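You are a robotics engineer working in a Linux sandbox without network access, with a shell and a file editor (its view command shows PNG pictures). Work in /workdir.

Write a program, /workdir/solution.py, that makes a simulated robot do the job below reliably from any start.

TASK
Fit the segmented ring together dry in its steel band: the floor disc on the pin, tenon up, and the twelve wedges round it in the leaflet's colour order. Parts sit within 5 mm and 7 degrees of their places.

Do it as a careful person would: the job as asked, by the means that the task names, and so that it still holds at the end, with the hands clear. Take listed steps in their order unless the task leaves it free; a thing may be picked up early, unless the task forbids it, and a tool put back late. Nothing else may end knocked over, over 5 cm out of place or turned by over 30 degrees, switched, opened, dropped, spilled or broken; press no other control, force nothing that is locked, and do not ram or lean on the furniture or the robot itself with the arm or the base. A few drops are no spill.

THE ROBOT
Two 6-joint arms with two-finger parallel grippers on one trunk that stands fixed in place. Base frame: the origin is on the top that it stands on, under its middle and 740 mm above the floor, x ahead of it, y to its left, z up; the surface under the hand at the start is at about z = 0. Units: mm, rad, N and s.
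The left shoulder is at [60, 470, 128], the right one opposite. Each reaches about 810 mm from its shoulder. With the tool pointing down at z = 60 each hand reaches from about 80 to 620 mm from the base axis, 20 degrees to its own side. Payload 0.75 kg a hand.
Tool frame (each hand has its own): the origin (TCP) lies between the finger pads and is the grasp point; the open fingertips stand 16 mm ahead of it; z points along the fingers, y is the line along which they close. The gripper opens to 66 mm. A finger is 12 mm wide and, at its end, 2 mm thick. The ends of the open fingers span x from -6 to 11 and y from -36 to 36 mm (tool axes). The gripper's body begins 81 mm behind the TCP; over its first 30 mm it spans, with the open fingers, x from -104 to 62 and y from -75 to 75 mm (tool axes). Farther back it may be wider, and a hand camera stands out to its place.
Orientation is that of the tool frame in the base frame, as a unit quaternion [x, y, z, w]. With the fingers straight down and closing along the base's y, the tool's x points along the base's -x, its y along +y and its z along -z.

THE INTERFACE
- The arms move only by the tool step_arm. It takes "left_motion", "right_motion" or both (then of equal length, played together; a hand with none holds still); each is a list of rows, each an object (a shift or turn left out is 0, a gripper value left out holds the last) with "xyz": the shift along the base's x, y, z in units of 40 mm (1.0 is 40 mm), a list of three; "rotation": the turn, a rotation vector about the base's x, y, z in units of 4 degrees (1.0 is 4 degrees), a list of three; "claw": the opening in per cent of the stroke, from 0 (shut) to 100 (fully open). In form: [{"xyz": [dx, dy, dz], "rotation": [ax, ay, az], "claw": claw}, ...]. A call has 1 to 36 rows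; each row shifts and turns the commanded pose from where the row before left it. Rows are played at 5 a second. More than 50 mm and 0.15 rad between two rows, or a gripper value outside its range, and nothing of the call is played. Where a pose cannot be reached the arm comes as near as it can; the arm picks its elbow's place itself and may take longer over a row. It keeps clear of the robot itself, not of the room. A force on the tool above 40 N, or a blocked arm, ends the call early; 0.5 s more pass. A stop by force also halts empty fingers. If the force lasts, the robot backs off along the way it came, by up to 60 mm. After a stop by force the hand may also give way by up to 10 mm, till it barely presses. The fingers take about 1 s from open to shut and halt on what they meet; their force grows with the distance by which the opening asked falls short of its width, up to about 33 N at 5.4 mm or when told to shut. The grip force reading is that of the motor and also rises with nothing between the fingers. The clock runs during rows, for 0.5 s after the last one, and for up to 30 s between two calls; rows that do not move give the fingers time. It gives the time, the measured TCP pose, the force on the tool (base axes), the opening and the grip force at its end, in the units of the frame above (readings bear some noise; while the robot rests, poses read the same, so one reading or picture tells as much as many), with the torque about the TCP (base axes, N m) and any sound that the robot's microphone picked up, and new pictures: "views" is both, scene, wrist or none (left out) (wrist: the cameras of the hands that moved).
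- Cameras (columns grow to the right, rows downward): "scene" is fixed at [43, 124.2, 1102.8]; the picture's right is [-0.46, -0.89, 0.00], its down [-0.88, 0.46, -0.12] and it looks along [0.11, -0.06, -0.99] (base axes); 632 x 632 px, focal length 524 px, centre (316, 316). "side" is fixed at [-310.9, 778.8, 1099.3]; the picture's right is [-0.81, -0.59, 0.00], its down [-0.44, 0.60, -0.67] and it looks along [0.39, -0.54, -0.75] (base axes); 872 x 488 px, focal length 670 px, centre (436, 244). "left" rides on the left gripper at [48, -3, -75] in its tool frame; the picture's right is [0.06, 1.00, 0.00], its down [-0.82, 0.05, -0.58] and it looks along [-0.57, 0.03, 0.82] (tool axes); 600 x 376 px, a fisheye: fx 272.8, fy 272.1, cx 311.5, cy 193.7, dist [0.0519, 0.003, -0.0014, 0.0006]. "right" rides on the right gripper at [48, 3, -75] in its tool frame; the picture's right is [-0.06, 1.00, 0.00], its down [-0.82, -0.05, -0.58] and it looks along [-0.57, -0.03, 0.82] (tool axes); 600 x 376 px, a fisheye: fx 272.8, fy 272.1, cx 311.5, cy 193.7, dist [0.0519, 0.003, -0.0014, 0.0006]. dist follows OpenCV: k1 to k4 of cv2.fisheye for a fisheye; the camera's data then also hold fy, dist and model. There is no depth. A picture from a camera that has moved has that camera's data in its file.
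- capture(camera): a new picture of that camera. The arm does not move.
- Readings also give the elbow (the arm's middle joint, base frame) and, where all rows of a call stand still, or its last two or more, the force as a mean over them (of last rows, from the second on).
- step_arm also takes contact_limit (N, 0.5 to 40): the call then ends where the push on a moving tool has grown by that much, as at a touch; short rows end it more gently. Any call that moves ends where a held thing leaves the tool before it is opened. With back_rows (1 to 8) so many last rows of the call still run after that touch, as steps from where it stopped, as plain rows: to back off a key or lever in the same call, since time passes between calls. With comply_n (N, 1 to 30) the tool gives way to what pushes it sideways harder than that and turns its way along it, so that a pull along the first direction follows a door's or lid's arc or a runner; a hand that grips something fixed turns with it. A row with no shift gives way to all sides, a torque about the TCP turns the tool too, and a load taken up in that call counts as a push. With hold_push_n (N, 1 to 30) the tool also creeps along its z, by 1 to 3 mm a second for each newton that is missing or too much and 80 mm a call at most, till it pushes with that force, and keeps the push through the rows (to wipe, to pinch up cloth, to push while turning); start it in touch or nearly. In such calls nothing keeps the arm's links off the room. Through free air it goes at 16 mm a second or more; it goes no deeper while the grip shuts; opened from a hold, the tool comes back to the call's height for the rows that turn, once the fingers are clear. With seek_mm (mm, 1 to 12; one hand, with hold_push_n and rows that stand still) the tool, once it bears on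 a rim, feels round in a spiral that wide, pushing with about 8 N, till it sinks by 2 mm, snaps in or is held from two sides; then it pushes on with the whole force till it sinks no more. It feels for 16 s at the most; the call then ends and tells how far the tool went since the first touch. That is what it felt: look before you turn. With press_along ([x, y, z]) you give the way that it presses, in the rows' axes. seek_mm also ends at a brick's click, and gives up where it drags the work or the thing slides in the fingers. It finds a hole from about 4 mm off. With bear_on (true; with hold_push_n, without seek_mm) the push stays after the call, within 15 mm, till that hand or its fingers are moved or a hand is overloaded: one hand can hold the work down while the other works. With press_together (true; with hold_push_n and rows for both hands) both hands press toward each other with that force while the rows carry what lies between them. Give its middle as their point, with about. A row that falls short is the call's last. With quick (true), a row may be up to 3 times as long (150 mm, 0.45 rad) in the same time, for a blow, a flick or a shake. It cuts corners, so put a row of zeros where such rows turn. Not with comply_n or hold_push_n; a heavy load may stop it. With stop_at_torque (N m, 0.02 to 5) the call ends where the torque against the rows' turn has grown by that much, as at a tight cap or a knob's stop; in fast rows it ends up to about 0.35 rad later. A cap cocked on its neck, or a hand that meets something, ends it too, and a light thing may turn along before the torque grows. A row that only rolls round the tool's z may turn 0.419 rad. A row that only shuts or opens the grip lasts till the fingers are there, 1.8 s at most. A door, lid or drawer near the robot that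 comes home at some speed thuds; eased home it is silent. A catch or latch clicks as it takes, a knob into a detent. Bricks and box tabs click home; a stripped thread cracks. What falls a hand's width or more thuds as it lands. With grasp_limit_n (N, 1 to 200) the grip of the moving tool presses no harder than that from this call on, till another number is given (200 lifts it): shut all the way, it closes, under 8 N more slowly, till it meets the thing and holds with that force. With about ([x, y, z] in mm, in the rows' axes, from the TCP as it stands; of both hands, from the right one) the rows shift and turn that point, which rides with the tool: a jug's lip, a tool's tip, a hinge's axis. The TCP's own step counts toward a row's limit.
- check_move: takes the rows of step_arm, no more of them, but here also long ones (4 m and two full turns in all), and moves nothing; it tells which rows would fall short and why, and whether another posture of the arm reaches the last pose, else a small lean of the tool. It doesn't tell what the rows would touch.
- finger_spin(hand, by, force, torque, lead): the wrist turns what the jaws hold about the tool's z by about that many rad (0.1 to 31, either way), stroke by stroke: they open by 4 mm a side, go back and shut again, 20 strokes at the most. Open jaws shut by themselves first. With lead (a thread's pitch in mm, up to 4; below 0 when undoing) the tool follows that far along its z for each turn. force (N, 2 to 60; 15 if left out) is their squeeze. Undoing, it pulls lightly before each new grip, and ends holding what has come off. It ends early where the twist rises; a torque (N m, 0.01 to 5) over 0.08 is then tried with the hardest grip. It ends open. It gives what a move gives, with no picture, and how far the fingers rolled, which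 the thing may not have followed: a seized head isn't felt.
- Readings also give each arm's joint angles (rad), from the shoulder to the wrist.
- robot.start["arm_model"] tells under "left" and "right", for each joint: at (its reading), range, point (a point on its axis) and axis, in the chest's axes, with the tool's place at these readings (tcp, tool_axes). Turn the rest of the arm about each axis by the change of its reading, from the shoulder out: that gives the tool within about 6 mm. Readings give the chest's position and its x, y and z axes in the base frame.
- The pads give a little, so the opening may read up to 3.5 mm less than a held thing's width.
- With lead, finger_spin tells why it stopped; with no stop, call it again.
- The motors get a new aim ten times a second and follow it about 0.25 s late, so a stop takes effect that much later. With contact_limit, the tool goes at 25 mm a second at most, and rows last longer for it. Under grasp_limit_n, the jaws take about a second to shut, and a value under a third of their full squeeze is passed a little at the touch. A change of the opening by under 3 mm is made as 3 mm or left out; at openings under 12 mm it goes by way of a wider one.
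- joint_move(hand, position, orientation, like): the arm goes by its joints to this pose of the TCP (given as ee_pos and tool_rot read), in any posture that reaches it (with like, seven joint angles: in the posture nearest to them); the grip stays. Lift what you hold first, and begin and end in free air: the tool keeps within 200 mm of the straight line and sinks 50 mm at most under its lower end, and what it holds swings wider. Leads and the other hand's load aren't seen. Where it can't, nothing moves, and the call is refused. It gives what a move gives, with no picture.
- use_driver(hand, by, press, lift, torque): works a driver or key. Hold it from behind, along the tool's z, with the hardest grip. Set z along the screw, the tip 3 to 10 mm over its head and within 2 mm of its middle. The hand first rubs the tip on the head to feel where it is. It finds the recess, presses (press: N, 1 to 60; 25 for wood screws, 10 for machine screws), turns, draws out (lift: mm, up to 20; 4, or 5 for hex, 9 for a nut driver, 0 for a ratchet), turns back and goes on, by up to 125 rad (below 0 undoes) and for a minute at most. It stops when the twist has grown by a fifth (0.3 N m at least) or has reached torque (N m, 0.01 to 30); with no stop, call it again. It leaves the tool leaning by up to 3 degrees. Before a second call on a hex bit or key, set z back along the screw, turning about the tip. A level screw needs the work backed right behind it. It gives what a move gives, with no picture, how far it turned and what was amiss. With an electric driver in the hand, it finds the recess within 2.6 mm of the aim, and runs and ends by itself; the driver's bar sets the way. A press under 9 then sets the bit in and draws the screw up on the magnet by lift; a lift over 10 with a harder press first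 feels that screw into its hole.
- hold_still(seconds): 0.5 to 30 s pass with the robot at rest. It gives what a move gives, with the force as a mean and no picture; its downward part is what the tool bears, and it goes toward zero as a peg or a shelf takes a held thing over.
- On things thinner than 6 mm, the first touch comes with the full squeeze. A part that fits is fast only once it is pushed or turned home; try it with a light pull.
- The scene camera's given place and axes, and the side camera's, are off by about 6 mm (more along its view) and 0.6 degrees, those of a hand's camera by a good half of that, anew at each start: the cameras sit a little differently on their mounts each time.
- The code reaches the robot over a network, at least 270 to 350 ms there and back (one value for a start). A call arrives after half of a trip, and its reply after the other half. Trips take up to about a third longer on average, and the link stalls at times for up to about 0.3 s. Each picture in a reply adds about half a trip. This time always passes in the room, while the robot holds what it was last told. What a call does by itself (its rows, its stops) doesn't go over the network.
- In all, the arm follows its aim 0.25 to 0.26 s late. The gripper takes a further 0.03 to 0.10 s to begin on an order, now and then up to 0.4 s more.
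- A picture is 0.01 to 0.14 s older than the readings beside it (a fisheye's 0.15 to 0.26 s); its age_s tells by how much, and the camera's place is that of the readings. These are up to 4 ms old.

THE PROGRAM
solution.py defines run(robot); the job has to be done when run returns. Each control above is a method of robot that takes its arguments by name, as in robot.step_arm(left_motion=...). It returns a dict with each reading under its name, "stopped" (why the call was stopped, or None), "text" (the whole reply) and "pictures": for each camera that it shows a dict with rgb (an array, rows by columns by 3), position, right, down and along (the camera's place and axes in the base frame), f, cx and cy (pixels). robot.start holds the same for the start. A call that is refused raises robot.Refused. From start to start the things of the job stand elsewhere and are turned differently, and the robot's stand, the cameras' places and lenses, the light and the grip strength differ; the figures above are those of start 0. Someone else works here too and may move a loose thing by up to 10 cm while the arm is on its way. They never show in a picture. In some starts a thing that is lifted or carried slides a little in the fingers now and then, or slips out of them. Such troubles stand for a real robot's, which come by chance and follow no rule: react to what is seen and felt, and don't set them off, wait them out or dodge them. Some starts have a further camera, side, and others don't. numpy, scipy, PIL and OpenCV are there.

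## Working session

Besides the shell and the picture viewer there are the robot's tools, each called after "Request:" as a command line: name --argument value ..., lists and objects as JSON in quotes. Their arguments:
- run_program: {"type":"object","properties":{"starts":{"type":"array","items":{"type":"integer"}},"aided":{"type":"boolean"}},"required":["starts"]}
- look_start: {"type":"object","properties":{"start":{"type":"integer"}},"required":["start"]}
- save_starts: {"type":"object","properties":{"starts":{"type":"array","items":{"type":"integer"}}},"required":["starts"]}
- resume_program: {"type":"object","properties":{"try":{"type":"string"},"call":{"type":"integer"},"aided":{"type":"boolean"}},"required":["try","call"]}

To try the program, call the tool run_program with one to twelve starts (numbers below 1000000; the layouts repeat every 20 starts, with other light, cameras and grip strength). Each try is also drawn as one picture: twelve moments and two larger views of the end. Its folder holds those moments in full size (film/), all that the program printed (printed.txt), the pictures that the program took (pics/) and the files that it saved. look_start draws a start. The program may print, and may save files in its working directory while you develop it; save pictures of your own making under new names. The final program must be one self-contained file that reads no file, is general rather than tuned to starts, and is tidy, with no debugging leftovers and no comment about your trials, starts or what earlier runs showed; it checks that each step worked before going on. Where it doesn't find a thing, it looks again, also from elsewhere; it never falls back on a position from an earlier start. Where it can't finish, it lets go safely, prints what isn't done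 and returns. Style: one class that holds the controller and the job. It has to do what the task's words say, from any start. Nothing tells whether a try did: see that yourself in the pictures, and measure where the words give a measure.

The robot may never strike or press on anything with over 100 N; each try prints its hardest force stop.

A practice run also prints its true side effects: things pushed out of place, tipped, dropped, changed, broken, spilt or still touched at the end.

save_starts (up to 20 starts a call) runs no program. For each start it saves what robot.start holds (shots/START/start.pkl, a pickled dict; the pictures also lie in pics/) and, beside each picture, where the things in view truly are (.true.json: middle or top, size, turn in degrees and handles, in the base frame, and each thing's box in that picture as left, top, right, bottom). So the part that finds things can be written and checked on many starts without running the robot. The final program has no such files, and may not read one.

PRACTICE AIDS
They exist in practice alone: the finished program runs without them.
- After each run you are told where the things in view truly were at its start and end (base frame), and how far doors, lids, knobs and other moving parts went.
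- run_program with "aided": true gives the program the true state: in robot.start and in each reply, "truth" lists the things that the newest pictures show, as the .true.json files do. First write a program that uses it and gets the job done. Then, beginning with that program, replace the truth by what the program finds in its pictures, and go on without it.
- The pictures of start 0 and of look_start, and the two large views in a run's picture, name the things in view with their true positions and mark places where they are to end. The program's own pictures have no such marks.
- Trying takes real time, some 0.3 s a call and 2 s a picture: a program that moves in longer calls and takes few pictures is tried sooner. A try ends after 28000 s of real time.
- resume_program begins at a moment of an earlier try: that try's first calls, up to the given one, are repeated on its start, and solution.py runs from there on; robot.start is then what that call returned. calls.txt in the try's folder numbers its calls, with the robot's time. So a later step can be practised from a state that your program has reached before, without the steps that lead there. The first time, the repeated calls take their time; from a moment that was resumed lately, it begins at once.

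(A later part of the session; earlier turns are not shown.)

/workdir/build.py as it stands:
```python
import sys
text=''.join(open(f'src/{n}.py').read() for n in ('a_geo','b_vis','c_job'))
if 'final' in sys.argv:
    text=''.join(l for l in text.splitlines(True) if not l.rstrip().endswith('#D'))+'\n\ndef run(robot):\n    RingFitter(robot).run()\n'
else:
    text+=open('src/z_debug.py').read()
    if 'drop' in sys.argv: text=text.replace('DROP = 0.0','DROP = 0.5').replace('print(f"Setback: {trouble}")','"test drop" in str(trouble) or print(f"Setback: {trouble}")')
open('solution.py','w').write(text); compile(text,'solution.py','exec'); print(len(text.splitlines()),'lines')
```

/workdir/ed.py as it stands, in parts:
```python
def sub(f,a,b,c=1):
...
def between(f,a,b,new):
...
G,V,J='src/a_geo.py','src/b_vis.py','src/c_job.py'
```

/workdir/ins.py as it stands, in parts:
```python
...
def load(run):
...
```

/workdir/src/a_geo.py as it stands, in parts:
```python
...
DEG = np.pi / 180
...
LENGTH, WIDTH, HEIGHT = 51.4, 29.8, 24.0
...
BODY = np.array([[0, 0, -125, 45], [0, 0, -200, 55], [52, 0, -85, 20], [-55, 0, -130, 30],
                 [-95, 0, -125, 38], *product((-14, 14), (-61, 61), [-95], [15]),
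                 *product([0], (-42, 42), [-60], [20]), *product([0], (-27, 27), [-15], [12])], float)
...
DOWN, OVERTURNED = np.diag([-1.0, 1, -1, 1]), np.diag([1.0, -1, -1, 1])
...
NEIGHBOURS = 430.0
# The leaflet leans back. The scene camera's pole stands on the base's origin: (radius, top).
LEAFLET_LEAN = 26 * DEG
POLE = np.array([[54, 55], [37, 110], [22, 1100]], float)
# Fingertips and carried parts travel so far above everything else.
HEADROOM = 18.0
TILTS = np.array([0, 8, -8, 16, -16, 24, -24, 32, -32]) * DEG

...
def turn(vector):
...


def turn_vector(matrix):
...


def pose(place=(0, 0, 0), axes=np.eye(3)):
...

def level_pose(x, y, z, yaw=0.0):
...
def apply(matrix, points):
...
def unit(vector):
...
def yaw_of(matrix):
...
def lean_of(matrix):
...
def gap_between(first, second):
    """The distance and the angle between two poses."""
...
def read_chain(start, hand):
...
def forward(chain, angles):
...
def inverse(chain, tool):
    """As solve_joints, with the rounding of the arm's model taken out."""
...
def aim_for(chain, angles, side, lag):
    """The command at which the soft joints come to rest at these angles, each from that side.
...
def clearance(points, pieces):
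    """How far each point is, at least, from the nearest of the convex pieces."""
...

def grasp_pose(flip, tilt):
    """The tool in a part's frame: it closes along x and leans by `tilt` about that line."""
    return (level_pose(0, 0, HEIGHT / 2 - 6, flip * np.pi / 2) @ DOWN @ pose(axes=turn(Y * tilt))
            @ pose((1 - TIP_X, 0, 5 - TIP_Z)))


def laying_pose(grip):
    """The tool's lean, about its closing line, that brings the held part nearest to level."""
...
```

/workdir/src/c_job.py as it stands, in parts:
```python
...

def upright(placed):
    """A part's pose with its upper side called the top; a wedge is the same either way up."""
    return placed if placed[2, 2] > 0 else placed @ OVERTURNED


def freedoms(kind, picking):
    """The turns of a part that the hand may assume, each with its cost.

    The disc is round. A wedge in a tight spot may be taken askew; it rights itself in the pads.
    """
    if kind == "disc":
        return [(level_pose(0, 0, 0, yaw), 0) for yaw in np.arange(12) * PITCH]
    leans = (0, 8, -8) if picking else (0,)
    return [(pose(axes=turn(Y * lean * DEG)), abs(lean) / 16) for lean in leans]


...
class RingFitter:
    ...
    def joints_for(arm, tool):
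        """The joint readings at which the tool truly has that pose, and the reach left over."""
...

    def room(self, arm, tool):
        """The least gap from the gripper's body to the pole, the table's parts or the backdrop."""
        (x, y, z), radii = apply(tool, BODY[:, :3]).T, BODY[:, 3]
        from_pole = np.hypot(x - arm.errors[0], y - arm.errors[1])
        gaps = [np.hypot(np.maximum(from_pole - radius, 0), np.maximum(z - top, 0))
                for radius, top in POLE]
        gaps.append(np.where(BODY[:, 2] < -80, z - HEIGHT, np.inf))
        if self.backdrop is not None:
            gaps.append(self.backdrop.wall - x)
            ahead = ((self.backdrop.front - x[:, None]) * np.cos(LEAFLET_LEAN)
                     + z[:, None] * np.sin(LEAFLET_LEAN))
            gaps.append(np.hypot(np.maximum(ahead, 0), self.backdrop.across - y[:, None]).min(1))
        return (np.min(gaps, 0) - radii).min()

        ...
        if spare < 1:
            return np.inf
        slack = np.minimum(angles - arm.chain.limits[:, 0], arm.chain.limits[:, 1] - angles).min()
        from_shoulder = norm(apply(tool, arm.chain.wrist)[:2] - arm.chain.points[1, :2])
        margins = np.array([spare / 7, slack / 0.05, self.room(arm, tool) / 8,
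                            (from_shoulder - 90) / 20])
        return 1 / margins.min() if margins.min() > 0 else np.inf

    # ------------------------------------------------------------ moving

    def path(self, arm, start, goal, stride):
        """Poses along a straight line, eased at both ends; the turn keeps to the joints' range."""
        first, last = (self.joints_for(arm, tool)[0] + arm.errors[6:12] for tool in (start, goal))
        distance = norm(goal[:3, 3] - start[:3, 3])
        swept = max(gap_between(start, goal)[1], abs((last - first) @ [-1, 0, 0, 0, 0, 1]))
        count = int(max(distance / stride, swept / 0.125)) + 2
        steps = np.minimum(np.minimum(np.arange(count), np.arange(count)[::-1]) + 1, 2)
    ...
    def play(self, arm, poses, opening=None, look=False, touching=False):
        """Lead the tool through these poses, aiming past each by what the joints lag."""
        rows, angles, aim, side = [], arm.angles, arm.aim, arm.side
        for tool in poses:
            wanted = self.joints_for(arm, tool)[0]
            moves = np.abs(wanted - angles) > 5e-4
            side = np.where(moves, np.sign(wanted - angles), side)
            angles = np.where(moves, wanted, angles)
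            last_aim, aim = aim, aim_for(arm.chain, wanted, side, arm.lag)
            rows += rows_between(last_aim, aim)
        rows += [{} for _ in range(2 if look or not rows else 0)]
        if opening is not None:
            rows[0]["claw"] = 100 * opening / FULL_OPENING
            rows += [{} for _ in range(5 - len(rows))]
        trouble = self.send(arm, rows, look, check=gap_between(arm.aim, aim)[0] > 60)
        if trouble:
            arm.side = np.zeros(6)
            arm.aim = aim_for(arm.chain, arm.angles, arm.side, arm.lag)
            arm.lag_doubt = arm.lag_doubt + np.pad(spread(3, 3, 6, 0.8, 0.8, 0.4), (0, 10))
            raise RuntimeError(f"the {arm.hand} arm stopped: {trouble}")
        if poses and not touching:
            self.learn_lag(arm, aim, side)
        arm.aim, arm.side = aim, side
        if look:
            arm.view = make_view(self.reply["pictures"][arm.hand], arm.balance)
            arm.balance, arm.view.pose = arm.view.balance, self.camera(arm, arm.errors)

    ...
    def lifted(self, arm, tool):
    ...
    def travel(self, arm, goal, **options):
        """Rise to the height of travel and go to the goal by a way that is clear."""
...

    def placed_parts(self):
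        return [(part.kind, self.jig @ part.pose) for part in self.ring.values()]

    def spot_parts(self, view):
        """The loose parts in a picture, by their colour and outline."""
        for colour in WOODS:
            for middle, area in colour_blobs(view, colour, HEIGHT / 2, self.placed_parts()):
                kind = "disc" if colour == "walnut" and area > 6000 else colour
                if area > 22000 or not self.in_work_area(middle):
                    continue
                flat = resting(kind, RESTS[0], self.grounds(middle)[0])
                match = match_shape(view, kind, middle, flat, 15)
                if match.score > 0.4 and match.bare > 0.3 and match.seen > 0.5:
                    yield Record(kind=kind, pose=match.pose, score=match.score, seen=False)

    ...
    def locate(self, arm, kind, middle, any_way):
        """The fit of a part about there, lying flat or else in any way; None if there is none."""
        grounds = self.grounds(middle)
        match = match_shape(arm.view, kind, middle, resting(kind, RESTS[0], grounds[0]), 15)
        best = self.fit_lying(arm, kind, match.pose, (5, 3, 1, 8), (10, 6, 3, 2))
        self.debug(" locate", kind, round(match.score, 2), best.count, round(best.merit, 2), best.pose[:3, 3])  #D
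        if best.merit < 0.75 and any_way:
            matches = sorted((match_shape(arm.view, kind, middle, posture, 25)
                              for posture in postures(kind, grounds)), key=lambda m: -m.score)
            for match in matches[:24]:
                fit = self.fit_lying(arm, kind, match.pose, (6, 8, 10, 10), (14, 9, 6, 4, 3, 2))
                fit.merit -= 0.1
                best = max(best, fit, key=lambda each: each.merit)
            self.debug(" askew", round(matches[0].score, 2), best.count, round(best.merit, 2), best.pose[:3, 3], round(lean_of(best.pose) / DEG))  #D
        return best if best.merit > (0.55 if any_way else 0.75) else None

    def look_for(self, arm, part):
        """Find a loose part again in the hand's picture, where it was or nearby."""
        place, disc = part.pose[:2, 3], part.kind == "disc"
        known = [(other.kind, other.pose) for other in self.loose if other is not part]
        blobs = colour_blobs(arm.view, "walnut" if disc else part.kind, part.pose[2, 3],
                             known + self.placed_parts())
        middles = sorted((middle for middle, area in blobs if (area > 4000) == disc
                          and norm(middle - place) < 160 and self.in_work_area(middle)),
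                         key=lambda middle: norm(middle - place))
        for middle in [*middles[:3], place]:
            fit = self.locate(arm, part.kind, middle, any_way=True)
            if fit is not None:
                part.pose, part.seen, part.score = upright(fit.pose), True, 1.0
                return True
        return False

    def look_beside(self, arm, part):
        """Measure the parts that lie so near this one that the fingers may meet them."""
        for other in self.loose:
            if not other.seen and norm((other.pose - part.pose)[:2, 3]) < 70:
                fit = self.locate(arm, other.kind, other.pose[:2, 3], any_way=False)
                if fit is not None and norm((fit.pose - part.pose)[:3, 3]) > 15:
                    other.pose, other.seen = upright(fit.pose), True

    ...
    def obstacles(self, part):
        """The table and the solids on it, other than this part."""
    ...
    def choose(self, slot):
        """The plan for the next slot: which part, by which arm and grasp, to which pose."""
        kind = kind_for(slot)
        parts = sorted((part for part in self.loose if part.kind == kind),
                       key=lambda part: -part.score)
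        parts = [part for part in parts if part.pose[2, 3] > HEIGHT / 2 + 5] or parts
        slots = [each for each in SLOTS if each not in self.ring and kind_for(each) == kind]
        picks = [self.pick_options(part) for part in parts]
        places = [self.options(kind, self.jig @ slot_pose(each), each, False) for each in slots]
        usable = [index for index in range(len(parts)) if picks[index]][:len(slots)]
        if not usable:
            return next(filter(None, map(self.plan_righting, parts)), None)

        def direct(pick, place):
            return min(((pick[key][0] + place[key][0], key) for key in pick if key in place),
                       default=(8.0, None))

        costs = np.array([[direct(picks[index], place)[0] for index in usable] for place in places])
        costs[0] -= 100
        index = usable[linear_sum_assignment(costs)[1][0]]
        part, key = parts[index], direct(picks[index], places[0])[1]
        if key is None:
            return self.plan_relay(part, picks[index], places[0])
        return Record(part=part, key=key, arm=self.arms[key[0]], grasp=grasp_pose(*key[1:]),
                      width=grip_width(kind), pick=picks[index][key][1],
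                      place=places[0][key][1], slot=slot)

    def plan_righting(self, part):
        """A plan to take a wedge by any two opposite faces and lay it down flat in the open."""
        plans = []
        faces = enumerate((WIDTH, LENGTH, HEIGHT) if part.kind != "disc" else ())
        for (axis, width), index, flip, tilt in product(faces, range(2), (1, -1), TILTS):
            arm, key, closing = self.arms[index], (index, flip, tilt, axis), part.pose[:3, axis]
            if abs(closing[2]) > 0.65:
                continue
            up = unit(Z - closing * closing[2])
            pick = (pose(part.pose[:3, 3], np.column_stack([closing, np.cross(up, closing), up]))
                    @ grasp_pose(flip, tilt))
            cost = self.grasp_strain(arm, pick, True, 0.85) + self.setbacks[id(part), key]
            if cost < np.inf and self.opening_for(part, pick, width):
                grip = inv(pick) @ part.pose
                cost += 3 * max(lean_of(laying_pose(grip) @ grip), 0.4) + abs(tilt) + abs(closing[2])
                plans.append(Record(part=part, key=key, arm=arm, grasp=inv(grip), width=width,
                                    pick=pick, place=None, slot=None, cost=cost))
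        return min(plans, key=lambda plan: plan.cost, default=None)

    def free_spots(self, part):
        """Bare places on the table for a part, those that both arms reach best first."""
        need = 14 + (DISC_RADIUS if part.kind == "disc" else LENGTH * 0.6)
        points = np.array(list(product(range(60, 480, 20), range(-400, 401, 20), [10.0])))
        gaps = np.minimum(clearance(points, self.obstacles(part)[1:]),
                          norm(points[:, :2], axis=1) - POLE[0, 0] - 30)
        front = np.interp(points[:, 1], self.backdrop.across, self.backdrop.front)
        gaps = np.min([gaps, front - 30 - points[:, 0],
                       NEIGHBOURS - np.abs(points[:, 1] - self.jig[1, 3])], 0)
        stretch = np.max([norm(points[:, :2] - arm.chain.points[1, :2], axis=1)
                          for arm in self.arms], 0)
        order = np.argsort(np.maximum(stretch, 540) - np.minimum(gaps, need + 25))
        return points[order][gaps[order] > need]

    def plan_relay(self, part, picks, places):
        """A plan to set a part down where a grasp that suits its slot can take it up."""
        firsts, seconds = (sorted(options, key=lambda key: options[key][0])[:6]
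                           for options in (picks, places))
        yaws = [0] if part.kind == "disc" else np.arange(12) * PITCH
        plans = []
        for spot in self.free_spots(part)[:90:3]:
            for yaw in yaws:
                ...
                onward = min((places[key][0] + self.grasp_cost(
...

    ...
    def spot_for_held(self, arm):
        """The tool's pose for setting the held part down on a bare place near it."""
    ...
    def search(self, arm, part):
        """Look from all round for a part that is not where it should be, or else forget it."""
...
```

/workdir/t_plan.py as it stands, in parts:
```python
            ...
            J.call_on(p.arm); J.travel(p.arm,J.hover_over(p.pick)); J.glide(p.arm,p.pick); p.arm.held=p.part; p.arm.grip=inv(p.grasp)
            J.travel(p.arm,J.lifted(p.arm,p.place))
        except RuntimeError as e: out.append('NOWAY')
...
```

```bash
cd /workdir && grep -E "askew" runs/012_start9/debug.txt | awk '$5>0.72 && $1>200' | cut -c1-100 | head -12; echo; grep -E "askew" runs/012_start6/debug.txt | awk '$5>0.6' | cut -c1-100; echo;  grep -E "askew" runs/012_start11/debug.txt | awk '$5>0.7' | cut -c1-100; echo; awk '$1>=303 && $1<=392' runs/012_start13/debug.txt | grep -E "PLAN|seen|askew|gone" | cut -c1-130 | tail -50; python3 ins.py 012_start13 305 339 348 357 382 387
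```

```text
270  askew 0.58 69 0.73 [384.9 520.9  20.8] 18
286  askew 0.61 46 0.75 [300.8 521.5  22.5] 76
295  askew 0.37 43 0.9 [394.3 523.8  24.7] 73
306  askew 0.57 53 0.76 [378.5 521.6  23.6] 25
315  askew 0.49 48 0.73 [298.7 523.5  26. ] 67
320  askew 0.47 43 0.86 [384.3 515.4  20.9] 77

101  askew 0.43 41 0.9 [345.  242.3  15.3] 90
115  askew 0.68 74 0.84 [302.3 167.2  33.2] 19
117  askew 0.81 41 0.9 [300.6 164.8  37.9] 17
148  askew 0.36 51 0.88 [429.2 563.   25.5] 75
152  askew 0.43 30 0.66 [345.1 583.9  10.9] 0
155  askew 0.49 39 0.7 [431.4 570.7  22.4] 28
157  askew 0.64 48 0.67 [457.  550.9  28.6] 66
163  askew 0.59 50 0.7 [432.2 577.8  16.7] 77
175  askew 0.79 85 0.9 [258.1 159.7  38.4] 87
177  askew 0.85 90 0.9 [258.6 159.7  37.9] 87
260  askew 0.69 40 0.75 [ 238.4 -520.    12.8] 90
262  askew 0.7 40 0.77 [ 185.  -520.1   14. ] 89
295  askew 0.71 88 0.88 [343.9 241.8  14.2] 90
317  askew 0.49 53 0.85 [339.4  32.3  39.3] 2
321  askew 0.48 45 0.9 [339.   32.2  40.2] 15

47  askew 0.71 73 0.9 [328.3  86.8  37.6] 1
217  askew 0.62 83 0.84 [ 246.8 -162.    15.4] 20
227  askew 0.54 41 0.73 [462.6 448.1  13.1] 0
242  askew 0.7 49 0.75 [313.5 516.1  47.3] 69
248  askew 0.56 52 0.71 [357.4 538.1  53.9] 86
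279  askew 0.62 46 0.74 [270.6 535.   43.9] 73
318  askew 0.81 79 0.9 [ 208.2 -166.4   14.3] 90
344  askew 0.8 87 0.89 [ 333.4 -190.2   19.1] 90
346  askew 0.87 88 0.9 [ 333.3 -190.4   20.6] 90
371  askew 0.86 88 0.88 [ 207.2 -164.6   13.4] 90

305  askew 0.39 36 0.33 [332.1 -75.3  67.6] 74
307  askew 0.6 39 0.0 [215.4 -23.4  30.8] 0
307  askew 0.39 27 0.16 [332.9 -75.3  71.4] 74
308  askew 0.49 9 0.0 [221.2 -20.5  30.1] 0
308  askew 0.42 1 0.0 [291.7 -98.   29.9] 0
309  askew 0.57 12 0.0 [220.2 -24.6  29.5] 0
309  askew 0.37 35 0.29 [331.6 -85.4  65.1] 86
331 PLAN 9 9 right -1 0 () [222.7 -20.1  46.8] [ 316.4 -109.3   46.8]
333  askew 0.62 68 0.89 [235.8 -29.5  53. ] 1
333 seen walnut [235.8 -29.5  53. ] 27.5 76 45.8 0.09112304616835228
333 PLAN 9 9 right 1 0 () [237.9 -28.6  70. ] [ 321.4 -109.3   46.8]
335  askew 0.56 49 0.0 [234.1 -28.   29.5] 1
335  askew 0.55 49 0.0 [234.2 -28.1  29.4] 1
337  askew 0.58 38 0.47 [229.2 -34.5  61.6] 88
337  askew 0.58 33 0.33 [231.7 -29.8  71. ] 80
339  askew 0.6 58 0.62 [236.3 -29.3  51.7] 72
339 PLAN 9 9 right -1 0 () [222.9 -60.5  46.8] [ 316.4 -109.3   46.8]
340  askew 0.6 39 0.51 [219.2 -34.1  42.5] 68
342  askew 0.55 48 0.6 [228.5 -35.1  63.8] 89
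342 PLAN 9 None right 1 -32 (0,) [232.7 -39.1  79.9] False
343  askew 0.62 73 0.59 [237.2 -29.6  56.8] 11
343 seen walnut [237.2 -29.6  56.8] 32.3 163 None inf
343 PLAN 9 9 right 1 0 () [236.6 -30.5  74. ] [ 321.4 -109.3   46.8]
344  askew 0.51 36 0.35 [228.6 -26.7  51.1] 19
346  askew 0.58 40 0.45 [235.4 -32.7  67.6] 68
348  askew 0.59 41 0.63 [232.9 -30.1  61.1] 81
348 PLAN 9 None right -1 0 (2,) [235.7 -32.4  77.9] False
349  askew 0.56 42 0.0 [233.7 -27.   29.5] 0
350  askew 0.58 43 0.49 [235.4 -33.1  65.2] 67
352  askew 0.59 39 0.57 [233.3 -29.8  60.7] 81
352 PLAN 9 None right -1 -8 (2,) [234.5 -32.5  77.8] False
353  askew 0.54 34 0.0 [236.9 -26.3  30. ] 0
354  askew 0.58 37 0.45 [232.7 -29.2  73. ] 81
356  askew 0.59 24 0.0 [226.6 -28.8  29.6] 0
357  askew 0.7 55 0.73 [234.1 -32.   75.2] 85
357 PLAN 9 None left -1 -32 (0,) [236.  -27.3  91.5] False
362  askew 0.58 84 0.81 [236.  -30.1  53.6] 0
362 seen walnut [236.  -30.1  53.6] 43.3 110 None inf
362 PLAN 9 9 right -1 0 () [233.7 -31.   70.6] [ 316.4 -109.3   46.8]
367  askew 0.63 69 0.75 [236.  -29.   53.5] 1
367 seen walnut [236.  -29.   53.5] 1.3 1 45.8 0.09264407034963831
380 PLAN 10 10 right 1 0 () [276.6  54.2  46.8] [362.  -97.   46.8]
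382  askew 0.26 4 0.0 [326.  -62.2  29.5] 0
382  askew 0.72 26 0.0 [278.7  43.8  30. ] 0
384  askew 0.76 40 0.0 [278.1  43.7  31.5] 0
386  askew 0.77 29 0.0 [278.5  44.4  29.8] 0
387  askew 0.57 21 0.0 [269.1  38.7  30.6] 0
388  askew 0.45 27 0.0 [278.6  44.1  29.8] 0
388 PLAN 10 10 right 1 0 () [ 492.1 -396.3   29. ] [362.  -97.   46.8]
390 seen maple [ 488.4 -393.4   10.3] 3.8 2 45.8 0.11699230984108314
```

View /workdir/tmp/a.png

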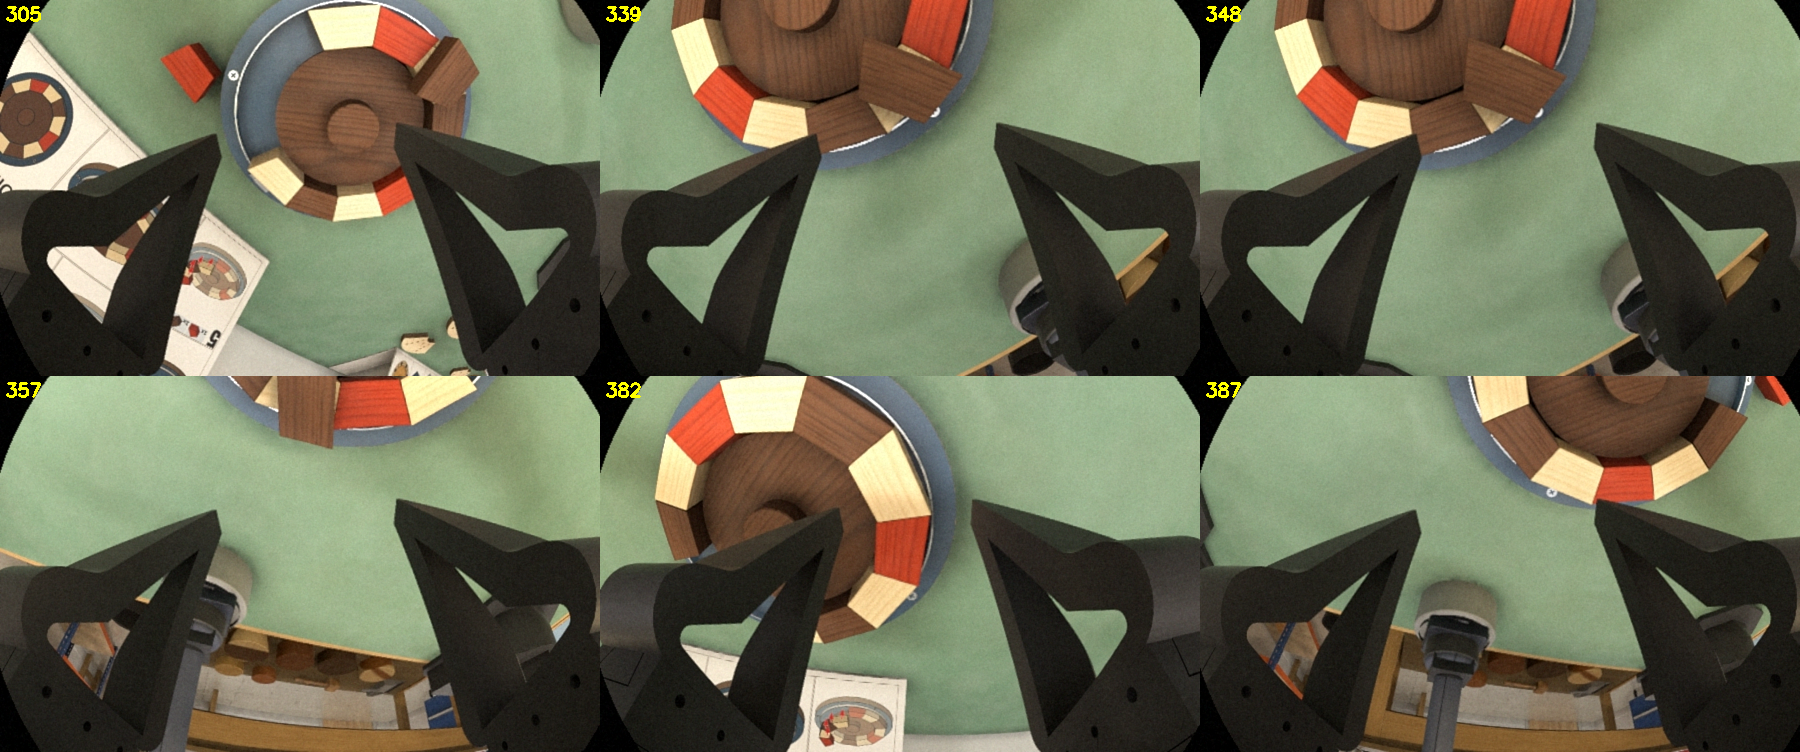

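```bash
cd /workdir && cat src/a_geo.py > solution.py && cat >> solution.py <<'E'

def run(robot):
    import pickle
    s=robot.start; rng=np.random.default_rng(int(abs(s['left_ee_pos'][0])*10)); out=[]
    for i in range(420):
        hand='left' if i%2 else 'right'; own=1 if i%2 else -1
        ch=read_chain(s,hand); now=pose(s[f'{hand}_ee_pos'],Rotation.from_quat(s[f'{hand}_tool_rot']).as_matrix())
        a=own*rng.uniform(-100,25)*DEG; d=np.array([np.cos(a),np.sin(a),0]); z=rng.choice([rng.uniform(15,100),rng.uniform(15,100),rng.uniform(100,230)])
        yaw=a+rng.uniform(-2.9,2.9); tilt=rng.choice([0,rng.uniform(-34,34)*DEG,rng.uniform(-34,34)*DEG])
        base=ch.points[1]*[1,1,0]+Z*z
        ori=lambda p,y:level_pose(*p,y)@DOWN@pose(axes=turn(Y*tilt))
        y0=yaw_of(now@DOWN)
        P=[ori(base+d*330,y0+(yaw-y0)*k/3) for k in (1,2,3)]+[ori(base+d*r,yaw) for r in np.linspace(280,56,33)]
        rows=[];last=now
        for p in P:
            rows.append({'xyz':((p[:3,3]-last[:3,3])/40).tolist(),'rotation':(turn_vector(p[:3,:3]@last[:3,:3].T)/(4*DEG)).tolist()}); last=p
        try: t=robot.check_move(**{hand+'_motion':rows})['text']
        except robot.Refused as e: t='REF '+str(e)
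        out.append((hand,P,t))
    pickle.dump((s['arm_model'],s['chest position'],s['chest axes'],out),open('probe.pkl','wb'))
E
```

```text
(no output)
```

Request:
run_program --starts '[8]' --aided true

```text
start 8: the program ran to its end; ended at 144 s after 420 calls; force stops 0; side effects: none; picture: runs/013_start8/film.png
truly, at the start (base frame, mm): walnut floor disc middle [275.0, 274.0, 12.0], turned -110.0 degrees; maple wedge middle [99.0, -196.0, 12.0], turned -27.0 degrees; padauk wedge middle [202.0, -107.0, 12.0], turned 177.0 degrees; walnut wedge middle [195.0, -245.0, 12.0], turned 27.0 degrees; maple wedge middle [434.0, 8.0, 12.0], turned -169.0 degrees; padauk wedge middle [309.0, -162.0, 12.0], turned 35.0 degrees; walnut wedge middle [395.0, -129.0, 12.0], turned 30.0 degrees; maple wedge middle [408.0, -260.0, 12.0], turned 126.0 degrees; maple wedge middle [411.0, -60.0, 12.0], turned -18.0 degrees; walnut wedge middle [126.0, 187.0, 12.0], turned 61.0 degrees; maple wedge middle [188.0, 412.0, 12.0], turned -104.0 degrees; maple wedge middle [415.0, 352.0, 12.0], turned 62.0 degrees; padauk wedge middle [554.0, 322.0, 12.0], turned -95.0 degrees; leaflet middle [588.0, 5.0, 133.0], turned -89.0 degrees; small plywood quarter middle [346.0, 600.0, 6.0], turned -90.0 degrees; small plywood quarter middle [241.0, 600.0, 6.0], turned -90.0 degrees
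truly, at the end (base frame, mm): walnut floor disc middle [275.0, 274.0, 12.0], turned -110.0 degrees; maple wedge middle [99.0, -196.0, 12.0], turned -27.0 degrees; padauk wedge middle [202.0, -107.0, 12.0], turned 177.0 degrees; walnut wedge middle [195.0, -245.0, 12.0], turned 27.0 degrees; maple wedge middle [434.0, 8.0, 12.0], turned -169.0 degrees; padauk wedge middle [309.0, -162.0, 12.0], turned 35.0 degrees; walnut wedge middle [395.0, -129.0, 12.0], turned 30.0 degrees; maple wedge middle [408.0, -260.0, 12.0], turned 126.0 degrees; maple wedge middle [411.0, -60.0, 12.0], turned -18.0 degrees; walnut wedge middle [126.0, 187.0, 12.0], turned 61.0 degrees; maple wedge middle [188.0, 412.0, 12.0], turned -104.0 degrees; maple wedge middle [415.0, 352.0, 12.0], turned 62.0 degrees; padauk wedge middle [554.0, 322.0, 12.0], turned -95.0 degrees; leaflet middle [588.0, 5.0, 133.0], turned -89.0 degrees; small plywood quarter middle [346.0, 600.0, 6.0], turned -90.0 degrees; small plywood quarter middle [241.0, 600.0, 6.0], turned -90.0 degrees
```

```bash
cd /workdir && cat > t_self.py <<'E'
import pickle,re
exec(open('src/a_geo.py').read())
from collections import Counter
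am,cp,ca,out=pickle.load(open('runs/013_start8/probe.pkl','rb'))
s={'arm_model':am,'chest position':cp,'chest axes':ca}
np.set_printoptions(precision=2,suppress=True,linewidth=200,legacy='1.25')
for o in out[:4]: print(o[2][:600]);print()
print(Counter(re.sub(r'[\d.]+','#',m) for o in out for m in re.findall(r'row \d+: ([^;)]*)',o[2])).most_common(8))
print(read_chain(s,'left').points)
E
python3 t_self.py
```

```text
every row is in reach

left hand would fall short: row 23, 24, 25, 26, 27, 28, 29, 30, 31, 32, 33, 34, 35, 36 (row 23: the arm would meet the robot's body; short by 8.0 mm and 0.0 rad; no clear posture reaches the last pose from here)

right hand would fall short: row 27, 28, 29, 30, 31, 32, 33, 34, 35, 36 (row 27: the arm would meet the robot's body; short by 8.0 mm and 0.0 rad; no clear posture reaches the last pose from here)

left hand would fall short: row 18, 19, 20, 21, 22, 23, 24, 25, 26, 27, 28, 29, 30, 31, 32, 33, 34, 35, 36 (row 18: the arm would meet the robot's body; short by 4.0 mm and 0.0 rad; no clear posture reaches the last pose from here)

[("the arm would meet the robot's body", 339), ("the arm can't take that pose from this posture", 1)]
[[ 59.99 469.99  80.1 ]
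 [ 59.99 469.99 128.1 ]
 [ 79.79 454.98 433.  ]
 [236.27 335.85 469.1 ]
 [314.56 276.34 487.1 ]
 [313.26 277.14 382.4 ]]
```

```bash
cd /workdir && cat > t_self.py <<'E'
import pickle,re
exec(open('src/a_geo.py').read())
from scipy.optimize import least_squares, differential_evolution
am,cp,ca,out=pickle.load(open('runs/013_start8/probe.pkl','rb'))
s={'arm_model':am,'chest position':cp,'chest axes':ca}
np.set_printoptions(precision=1,suppress=True,linewidth=200,legacy='1.25')
CH={h:read_chain(s,h) for h in ('left','right')}
def elbow(ch,ang):
    r=np.eye(4)
    for p,a,c in zip(ch.points[:2],ch.axes[:2],(ang-ch.at)[:2]):
        R=turn(a*c); r=r@pose(p-R@p,R)
    return apply(r,ch.points[2])
D=[];FREE=[]
for hand,P,t in out:
    ch=CH[hand]
    m=re.search(r'short: row ([\d, ]+)\(row (\d+): the arm would meet',t)
    if 'every row' in t: FREE+= [(hand,p) for p in P[3::4]]; continue
    if not m or int(m[2])<6: continue
    k=int(m[2])-1; p=P[k].copy(); p[:3,3]=(P[k][:3,3]+P[k-1][:3,3])/2
    D.append((hand,p,elbow(ch,inverse(ch,p)[0]))); FREE+=[(hand,q) for q in P[3:k:4]]
print(len(D),len(FREE))
rows=[]
for hand,p,e in D:
    sh=CH[hand].points[1]; B=apply(p,BODY[:,:3]); 
    q=np.c_[np.tile(sh[:2],(len(B),1)),np.clip(B[:,2],0,sh[2])]; g1=norm(B-q,axis=1)-BODY[:,3]
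    u=unit(e-sh); q=sh+np.clip((B-sh)@u,0,norm(e-sh))[:,None]*u; g2=norm(B-q,axis=1)-BODY[:,3]
    d=unit((p[:3,3]-sh)*[1,1,0]); rel=np.arctan2(-d@p[:3,1],-d@p[:3,0])/DEG
    rows.append((norm((p[:3,3]-sh)[:2]),p[2,3],rel,np.arcsin(p[2,0])/DEG,g1.min(),g1.argmin(),g2.min(),g2.argmin()))
rows=np.array(rows)
print(np.percentile(np.minimum(rows[:,4],rows[:,6]),[0,5,25,50,75,95,100]))
for r in rows[np.argsort(-np.minimum(rows[:,4],rows[:,6]))][::9]: print(r)
pickle.dump((D,FREE),open('tmp/self.pkl','wb'))
E
python3 t_self.py
```

```text
330 2549
[ 20.3  35.3  58.   80.6  92.2 103.7 130.2]
[150.5  83.8  40.2  31.8 131.6  12.  130.2   2. ]
[150.5  46.5 -61.4  24.4 109.6   7.  109.5   7. ]
[178.5  29.7  53.1  -5.4 102.5   8.  102.6   8. ]
[178.5  47.1 -80.3 -32.4  99.2   5.   99.2   5. ]
[178.5  39.8  78.6 -30.8  97.8   6.   97.8   6. ]
[164.5  33.2  27.2  -3.6  96.5   2.   97.3   2. ]
[ 164.5   45.7 -129.1    0.    96.8    4.    95.9    4. ]
[171.5  29.2 -96.7   8.5  94.6   5.   94.8   5. ]
[150.5  60.4 -81.9  31.6  94.6   7.   93.9   7. ]
[157.5  22.7 -24.7   0.   92.4   2.   94.2   2. ]
[ 136.5   86.3 -128.8   -4.8   91.5    5.    90.7    5. ]
[164.5  52.8 108.7   0.   89.3   6.   89.3   6. ]
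[150.5  42.3 134.9 -25.  106.7   4.   88.5   4. ]
[157.5  53.1 101.3 -11.7  87.6   6.   87.6   6. ]
[150.5  95.1 -72.7  -7.9  88.2   7.   86.9   7. ]
[ 164.5   24.5 -132.7    0.    85.8    4.    85.8    4. ]
[ 171.5   53.6 -108.4   28.9   84.3    5.    84.3    5. ]
[157.5  49.1 134.9   0.   83.7   4.   82.4   4. ]
[122.5  87.7  -4.2  10.8  82.2   2.   80.7   2. ]
[157.5  80.8  73.7 -27.6  78.9   8.   78.9   8. ]
[ 136.5   85.9 -106.2    0.    76.     5.    75.1    5. ]
[241.5  45.3 161.8  31.4  70.2   4.   73.2   4. ]
[143.5  71.8 143.4   0.   73.5   4.   67.7   4. ]
[136.5  51.3 -22.7  -4.2  65.9   2.   65.9   2. ]
[108.5  96.7 -23.8   0.   63.8   2.   63.5   2. ]
[ 136.5   76.9 -132.7   14.7   62.5    5.    62.5    5. ]
[  80.5  129.6 -159.1   18.6   60.6   11.    59.9    9. ]
[129.5  56.1   4.6   0.   58.9   2.   58.9   2. ]
[ 94.5 145.6 -47.8 -25.8  66.    9.   57.1   9. ]
[  80.5  107.1 -160.7  -24.8   71.1   11.    54.5    4. ]
[129.5  77.  162.9 -11.2  73.8   4.   52.2   4. ]
[122.5  46.2   2.7   0.   50.7   2.   50.7   2. ]
[101.5  97.2  77.3   0.   47.8  10.   47.8  10. ]
[ 73.5 146.8  87.6 -24.9  44.6  12.   44.4  12. ]
[ 164.5   28.2 -156.2    8.3   39.1    4.    39.1    4. ]
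[ 87.5  99.3 158.2   2.6  61.2   4.   34.7   4. ]
[143.5  31.7 162.3   0.   28.8   4.   27.8   4. ]
```

```bash
cd /workdir && cat >> t_self.py <<'E'
print('----')
def feats(L):
    T=np.array([p for h,p,*_ in L]); SH=np.array([CH[h].points[1] for h,*_ in L]); A=np.array([inverse(CH[h],p)[0] for h,p,*_ in L]); E=np.array([elbow(CH[h],a) for (h,*_),a in zip(L,A)])
    return T,SH,E,A
F=feats(D); G=feats(FREE)
def gaps(F,x,B=BODY):
    T,SH,E,A=F; P=np.einsum('nij,kj->nki',T[:,:3,:3],B[:,:3])+T[:,None,:3,3]
    r=norm(P[...,:2]-SH[:,None,:2],axis=-1); g1=np.hypot(np.maximum(r-x[0],0),np.maximum(P[...,2]-x[1],0))+np.minimum(np.maximum(r-x[0],P[...,2]-x[1]),0)-B[:,3]
    u=unit(E-SH)[:,None]; t=np.clip(((P-SH[:,None])*u).sum(-1),0,306)[...,None]; g2=norm(P-SH[:,None]-t*u,axis=-1)-x[2]-B[:,3]
    return np.minimum(g1,g2)
r=differential_evolution(lambda x:np.mean(np.abs(gaps(F,x).min(1))),[(20,120),(40,260),(0,110)],seed=0,maxiter=40); print(r.x,r.fun,np.percentile(gaps(F,r.x).min(1),[0,5,25,50,75,95,100]))
A=F[3]; print('elbow joint',np.percentile(A[:,2]*100,[0,5,25,50,75,95,100]), 'shoulder',np.percentile(A[:,1]*100,[0,5,25,50,75,95,100]))
def body(x):
    B=BODY.copy(); B[0,2:]=x[3:5]; B[1,2:]=x[5:7]; B[2,[0,2,3]]=x[7:10]; B[4,[0,2,3]]=x[10:13]; B[5:9,3]=x[13]; B[5:9,2]=x[14]; B[9:11,3]=x[15]; return B
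x0=np.r_[r.x,-125,45,-200,55,52,-85,20,-95,-125,38,15,-95,20]
for seed in range(4):
    rg=np.random.default_rng(seed); f=least_squares(lambda x:np.r_[gaps(F,x,body(x)).min(1),0.05*(x-x0)],x0+rg.normal(0,8,16)*(seed>0),loss='soft_l1',f_scale=3)
    print(f.x,round(f.cost),np.percentile(gaps(F,f.x,body(f.x)).min(1),[0,5,25,50,75,95,100]))
E
python3 t_self.py | sed -n '/----/,$p'
```

```text
----
[116.1  93.4  49.6] 6.249964407045462 [-29.4 -16.3  -4.9  -0.1   4.3  11.2  18.9]
elbow joint [239.8 251.6 260.2 265.2 270.8 279.  294. ] shoulder [-134.2 -105.3  -74.8  -56.4  -40.6  -23.7   -8.2]
[ 115.6   95.    55.9 -124.3   46.7 -200.    55.    73.7  -71.7   -3.8  -67.5 -113.2   19.3    5.6  -89.9   20.4] 2968 [-22.2 -11.2  -4.   -0.1   3.8   8.8  16.1]
[ 114.4   96.5   56.1 -109.8   45.4 -198.8   53.6   96.9   15.1 -102.2  -83.3   -0.8  -91.9   42.7 -304.1   21.6] 3125 [-22.4 -10.8  -3.9  -0.1   4.1   9.7  17.2]
[ 115.6   95.3   56.4 -127.    46.1 -200.1   55.    74.4  -70.8   -4.9  -78.2 -193.8   39.9    7.9  -98.9   20.4] 2958 [-22.6 -11.6  -4.    0.1   3.5   8.8  16. ]
[ 115.3   94.9   56.2 -125.7   42.8 -200.    55.    79.8  -50.6  -22.4  -84.7 -142.9   27.3    8.9  -99.5   20.8] 2977 [-22.5 -11.3  -4.   -0.    3.6   9.   16.3]
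```

```bash
cd /workdir && cat >> t_self.py <<'E'
print('====')
def body2(x):
    y=x[3:]
    return np.array([[y[0],0,y[1],y[2]],[y[3],0,y[4],y[5]],[y[6],y[7],y[8],y[9]],[y[6],-y[7],y[8],y[9]],[y[10],y[11],y[12],y[13]],[y[10],-y[11],y[12],y[13]],[0,0,y[14],y[15]]])
x0=np.r_[50,130,40, 52,-85,25, -95,-125,20, 0,80,-95,40, 0,35,-20,20, -150,50.]
res=[]
for seed in range(14):
    rg=np.random.default_rng(seed); f=least_squares(lambda x:np.r_[gaps(F,x,body2(x)).min(1),0.03*(x-x0)],x0+rg.normal(0,15,len(x0))*(seed>0),loss='soft_l1',f_scale=3)
    res.append((f.cost,f.x))
for c,x in sorted(res,key=lambda r:r[0])[:4]: print(x,round(c),np.percentile(gaps(F,x,body2(x)).min(1),[0,5,25,50,75,95,100]))
T,SH=F[:2]; d=T[:,:2,3]-SH[:,:2]; a=np.arctan2(d[:,1]*np.sign(SH[:,1]),d[:,0])/DEG; g=gaps(F,r.x).min(1)
for lo in range(-100,25,15): m=(a>lo)&(a<lo+15); print(lo,m.sum(),g[m].mean().round(1),g[m].std().round(1))
E
python3 t_self.py | sed -n '/====/,$p'
```

```text
====
[  91.3   69.5   23.6   40.7  -90.7   36.6  -74.5 -117.7   48.5   -0.1   35.2  -41.6   49.6    2.8   33.2    4.7   27.7 -150.    50. ] 2720 [-20.1  -9.1  -3.8  -0.1   4.2   8.4  17.5]
[  56.2   56.1  -14.3   78.3  -76.    29.1  -78.5 -140.6   92.3   -1.1   35.6  -37.2   84.3   19.1   45.3   15.7   44.  -159.    49.1] 2976 [-18.5  -9.7  -3.9   0.2   4.2  10.1  16. ]
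[  65.7   59.7   -2.1   61.8  -80.    36.   -84.6 -128.2   72.3    8.6   48.2  -84.5   78.7   -0.7   33.1  -29.    72.5 -150.    50. ] 2979 [-20.5  -9.3  -3.6  -0.3   4.1  10.4  23.4]
[  66.8   60.4   -0.9   60.9  -79.7   35.4  -82.5 -124.5   70.6    8.3   46.2  -82.8   78.1   -0.8   33.3  -28.1   70.8 -150.    50. ] 2980 [-20.6  -9.2  -3.8  -0.2   4.1  10.2  23.1]
-100 32 -2.3 6.6
-85 45 -4.3 7.7
-70 34 -3.4 7.7
-55 43 0.4 7.2
-40 39 -0.8 9.2
-25 43 -0.4 9.8
-10 40 -1.1 8.0
5 39 1.9 7.6
20 15 3.6 6.7
```

```bash
cd /workdir && cat >> t_self.py <<'E'
print('++++')
def g3(F,x):
    T,SH,E,A=F; B=BODY; P=np.einsum('nij,kj->nki',T[:,:3,:3],B[:,:3])+T[:,None,:3,3]
    r=norm(P[...,:2]-SH[:,None,:2],axis=-1); g=[np.hypot(np.maximum(r-R,0),np.maximum(P[...,2]-H,0))-B[:,3] for R,H in ((x[0],x[1]),(x[2],x[3]))]
    return np.minimum(np.min(g,0).min(1),(x[4]-A[:,2])*286)
for tau in (0.5,0.9):
    loss=lambda x:(lambda g:np.mean(np.where(g>0,tau*g,(tau-1)*g)))(g3(F,x))
    r=differential_evolution(loss,[(60,140),(20,160),(0,110),(100,400),(2.5,3.0)],seed=0,maxiter=60); print(r.x*[1,1,1,1,100],r.fun,np.percentile(g3(F,r.x),[0,5,25,50,75,95,100]))
E
python3 t_self.py | sed -n '/++++/,$p'
```

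```text
++++
[115.9  94.3  19.9 214.  297.6] 2.920095626578403 [-29.7 -13.9  -4.5  -0.4   4.   11.4  31.8]
[123.1  97.6  43.7 218.4 288.1] 1.2324560562099343 [-38.  -22.6 -13.1  -8.8  -3.8   1.1  12.8]
```

```bash
cd /workdir && python3 - <<'E'
import pickle,numpy as np,glob
np.set_printoptions(precision=1,suppress=True,linewidth=200,legacy='1.25')
for d in sorted(glob.glob('runs/01[012]_*')):
    try: log=pickle.load(open(d+'/log.pkl','rb'))[1]
    except Exception as e: continue
    for i,(name,kw,r) in enumerate(log):
        if name=='step_arm' and r['stopped'] and 'test' not in r['stopped']:
            h=[k for k in kw if k.endswith('motion')][0][:-7]
            print(d,i+1,r['stopped'],len(kw[h+'_motion']))
            p=np.array(r[h+'_ee_pos']); c=0
            for name2,kw2,r2 in log[i+1:i+9]:
                if name2=='step_arm' and h+'_motion' in kw2 and c<3:
                    s=40*np.sum([x.get('xyz',[0,0,0]) for x in kw2[h+'_motion']],0); q=np.array(r2[h+'_ee_pos']); print('    cmd',s,'moved',q-p,'at',q); p=q; c+=1
E
```

```text
runs/011_start5 82 stopped in row 10 (left hand): the held thing left the tool; the commanded pose is now the measured one 10
    cmd [ 0.8 -1.  30.3] moved [ 0.7  1.7 22.3] at [ 32.7 111.8 111.2]
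    cmd [122.2 198.5 -32.7] moved [122.5 193.6 -21.6] at [155.2 305.4  89.6]
    cmd [27.6 47.6 -6.1] moved [26.8 47.8 -5.3] at [182.  353.2  84.3]
runs/011_start6 41 stopped in row 16 (left hand): the held thing left the tool; the commanded pose is now the measured one 36
    cmd [ 0.8 -0.6 31.9] moved [-0.3  0.  23.2] at [415.4 276.9 112.9]
    cmd [-123.7  182.7   94.3] moved [-116.6  179.7  107.6] at [298.8 456.6 220.5]
    cmd [ 141.5 -152.8 -134.8] moved [ 132.  -149.2 -137.9] at [430.8 307.4  82.6]
```

```bash
cd /workdir && cat ed.py && python3 - <<'E'
from ed import *
sub(G,'''# The leaflet leans back. The scene camera's pole stands on the base's origin: (radius, top).
LEAFLET_LEAN = 26 * DEG
POLE = np.array([[54, 55], [37, 110], [22, 1100]], float)
''','''LEAFLET_LEAN = 26 * DEG
# The scene camera's pole on the base's origin and an arm's pedestal, as drums (radius, top).
POLE = [(54, 55), (37, 110), (22, 1100)]
PEDESTAL = [(120, 97), (40, 218)]
''')
between(J,'    def room(self, arm, tool):','    # ------------------------------------------------------------ moving','''    def room(self, tool):
        """The least gap from the gripper's body to the parts on the table or the backdrop."""
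        x, y, z = apply(tool, BODY[:, :3]).T
        gaps = [np.where(BODY[:, 2] < -80, z - HEIGHT, np.inf)]
        if self.backdrop is not None:
            gaps.append(self.backdrop.wall - x)
            ahead = ((self.backdrop.front - x[:, None]) * np.cos(LEAFLET_LEAN)
                     + z[:, None] * np.sin(LEAFLET_LEAN))
            gaps.append(np.hypot(np.maximum(ahead, 0), self.backdrop.across - y[:, None]).min(1))
        return (np.min(gaps, 0) - BODY[:, 3]).min()

    def strain(self, arm, tool):
        """How near a pose is to the limits of reach, joints and room: 1 at a limit."""
        angles, spare = self.joints_for(arm, tool)
        if spare < 1:
            return np.inf
        chain, shoulder, as_read = arm.chain, arm.chain.points[1, :2], forward(arm.chain, angles)
        slack = np.minimum(angles - chain.limits[:, 0], chain.limits[:, 1] - angles).min()
        room = min(self.room(tool), gap_to_post(tool, arm.errors[:2], POLE),
                   gap_to_post(as_read, (0, 0), POLE), gap_to_post(as_read, shoulder, PEDESTAL))
        from_shoulder = norm(apply(as_read, chain.wrist)[:2] - shoulder)
        margin = min(spare / 7, slack / 0.05, room / 8, (from_shoulder - 90) / 20)
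        return 1 / margin if margin > 0 else np.inf

''')
sub(G,'''def grasp_pose(flip, tilt):''','''def gap_to_post(tool, foot, drums):
    """The least gap from the gripper's body to a stack of drums that stands on that spot."""
    balls = apply(tool, BODY[:, :3])
    outside = np.c_[norm(balls[:, :2] - foot, axis=1), balls[:, 2]] - np.array(drums)[:, None]
    return (norm(np.maximum(outside, 0), axis=2) - BODY[:, 3]).min()


def grasp_pose(flip, tilt):''')
sub(J,'''            arm.side = np.zeros(6)
            arm.aim = aim_for(arm.chain, arm.angles, arm.side, arm.lag)
''','''            arm.side = np.zeros(6)
            lag = arm.lag * (np.arange(16) < (6 if "now the measured" in trouble else 16))
            arm.aim = aim_for(arm.chain, arm.angles, arm.side, lag)
''')
sub(J,'''    def placed_parts(self):''','''    def among_neighbours(self, middle):
        """Whether a place is so far aside that wood there may belong to other work."""
        return abs(middle[1] - self.jig[1, 3]) > NEIGHBOURS

    def placed_parts(self):''')
sub(J,'''                if match.score > 0.4 and match.bare > 0.3 and match.seen > 0.5:''','''                least = 0.68 if self.among_neighbours(middle) else 0.4
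                if match.score > least and match.bare > 0.3 and match.seen > 0.5:''')
sub(J,'''        return best if best.merit > (0.55 if any_way else 0.75) else None''','''        return best if best.merit > (0.68 if any_way else 0.75) else None''')
sub(J,'''            fit = self.locate(arm, part.kind, middle, any_way=True)
            if fit is not None:
                part.pose, part.seen, part.score = upright(fit.pose), True, 1.0
''','''            fit = self.locate(arm, part.kind, middle, not self.among_neighbours(middle))
            if fit is not None:
                part.pose, part.seen, part.score = top_up(fit.pose, part.pose), True, 1.0
''')
sub(J,'''other.pose, other.seen = upright(fit.pose), True''','''other.pose, other.seen = top_up(fit.pose, other.pose), True''')
between(J,'def upright(placed):','def freedoms(','''def top_up(placed, before):
    """A part's pose with its upper face as its top, or on its side the face that was so before."""
    both = placed, placed @ OVERTURNED
    if lean_of(placed) > 60 * DEG:
        return min(both, key=lambda each: gap_between(each, before)[1])
    return max(both, key=lambda each: each[2, 2])


''')
sub(J,'''        parts = [part for part in parts if part.pose[2, 3] > HEIGHT / 2 + 5] or parts
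''','''        parts = [part for part in parts if part.score > 0.6] or parts
        parts = [part for part in parts if part.pose[2, 3] > HEIGHT / 2 + 5] or parts
''')
sub(J,'''                cost += 3 * max(lean_of(laying_pose(grip) @ grip), 0.4) + abs(tilt) + abs(closing[2])
''','''                laid = laying_pose(grip) @ grip
                cost += 3 * max(lean_of(laid), 0.4) + (laid[2, 2] < 0) + abs(tilt) + abs(closing[2])
''')
between(J,'''        gaps = np.minimum(clearance(points, self.obstacles(part)[1:]),''','''    def plan_relay(''','''        front = np.interp(points[:, 1], self.backdrop.across, self.backdrop.front)
        stretch = [norm(points[:, :2] - arm.chain.points[1, :2], axis=1) for arm in self.arms]
        gaps = np.min([clearance(points, self.obstacles(part)[1:]), front - 30 - points[:, 0],
                       norm(points[:, :2], axis=1) - 85, np.min(stretch, 0) - 190,
                       NEIGHBOURS - np.abs(points[:, 1] - self.jig[1, 3])], 0)
        order = np.argsort(np.max(stretch, 0).clip(540) - np.minimum(gaps, need + 25))
        return points[order][gaps[order] > need]

''')
E
cat > tmp/p.py <<'E'
import re
s=open('t_plan.py').read()
s=s.replace("            J.travel(p.arm,J.lifted(p.arm,p.place))","            if p.place is None: p.place=J.spot_for_held(p.arm); out.append('RIGHT')\n            J.travel(p.arm,J.lifted(p.arm,p.place))")
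open('t_plan.py','w').write(s)
E
python3 tmp/p.py; python3 build.py && (for i in 0 10; do OMP_NUM_THREADS=1 python3 t_plan.py $(seq $i $((i+9))) > tmp/plan_$i.txt 2>&1 & done; wait; cat tmp/plan_0.txt tmp/plan_10.txt)
```

```text
def sub(f,a,b,c=1):
    t=open(f).read(); assert t.count(a)>=1,(f,a[:60]); assert c!=1 or t.count(a)==1,(t.count(a),a[:60]); open(f,'w').write(t.replace(a,b))
def between(f,a,b,new):
    t=open(f).read(); i=t.index(a); j=t.index(b,i) if b else len(t); open(f,'w').write(t[:i]+new+t[j:])
G,V,J='src/a_geo.py','src/b_vis.py','src/c_job.py'
1737 lines
0 13 [311.  69.] l r24 l16 l l l r-16 r r r r r r-8 781 5
1 13 [ 357. -180.] l16>[225.  -0.] r r16 r l-32 r r l32 r r-8 r r r r16 756 7
2 13 [357.  20.] l l8 l l l l r-8 r r8 r r r r-8 578 5
3 13 [309.  69.] l l l l l l r-16 r r r r r l 757 6
4 13 [358.  70.] l r-32 l l l16 l l16 r8 r r r r8 l8 726 5
5 13 [307.  21.] l l-8 l l* l l l r r r r r r 516 6
6 13 [308.  70.] l l l l l l8 r-16 r r r r r8 l 626 5
7 13 [358. -30.] l8 r8 l-8 l l l r r r r r-8 r r 665 5
8 13 [308.  71.] l l l l* l l24 r-16 r r r r RIGHT l32>[288. 378.] l r-8 674 6
9 13 [357. -29.] l8 r24 l8 l l l r r r r r r r 721 5
10 13 [307. -29.] l r r8 l l l l l r r r r r 580 5
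11 13 [307. -30.] l r8 l l l r r r r r r r r 662 6
12 13 [358.  70.] l r-32 l8* l l l r-16 r8 r r r r8 l-16 608 5
13 13 [308. -30.] l r l l l l r r r r r r r 743 6
14 13 [257.  19.] l r-8 l l l r8 l r r* r r8 r r 717 6
15 13 [358. -30.] l8 r8 l-8 l l8 l l r16 r r r r r 843 5
16 13 [259.  20.] l r16 l l-8 l l r r r r r r r 687 6
17 13 [357.  21.] l r24 l l l8 l r-8 r r r r r r-8 670 5
18 13 [307.  70.] l r24 l32 l24 l l* l r r r r r r-8 751 6
19 13 [358.  70.] l l32 l l l r-32 l r8 r r r* RIGHT l-16>[260. 339.] l16 r-16 807 5
```

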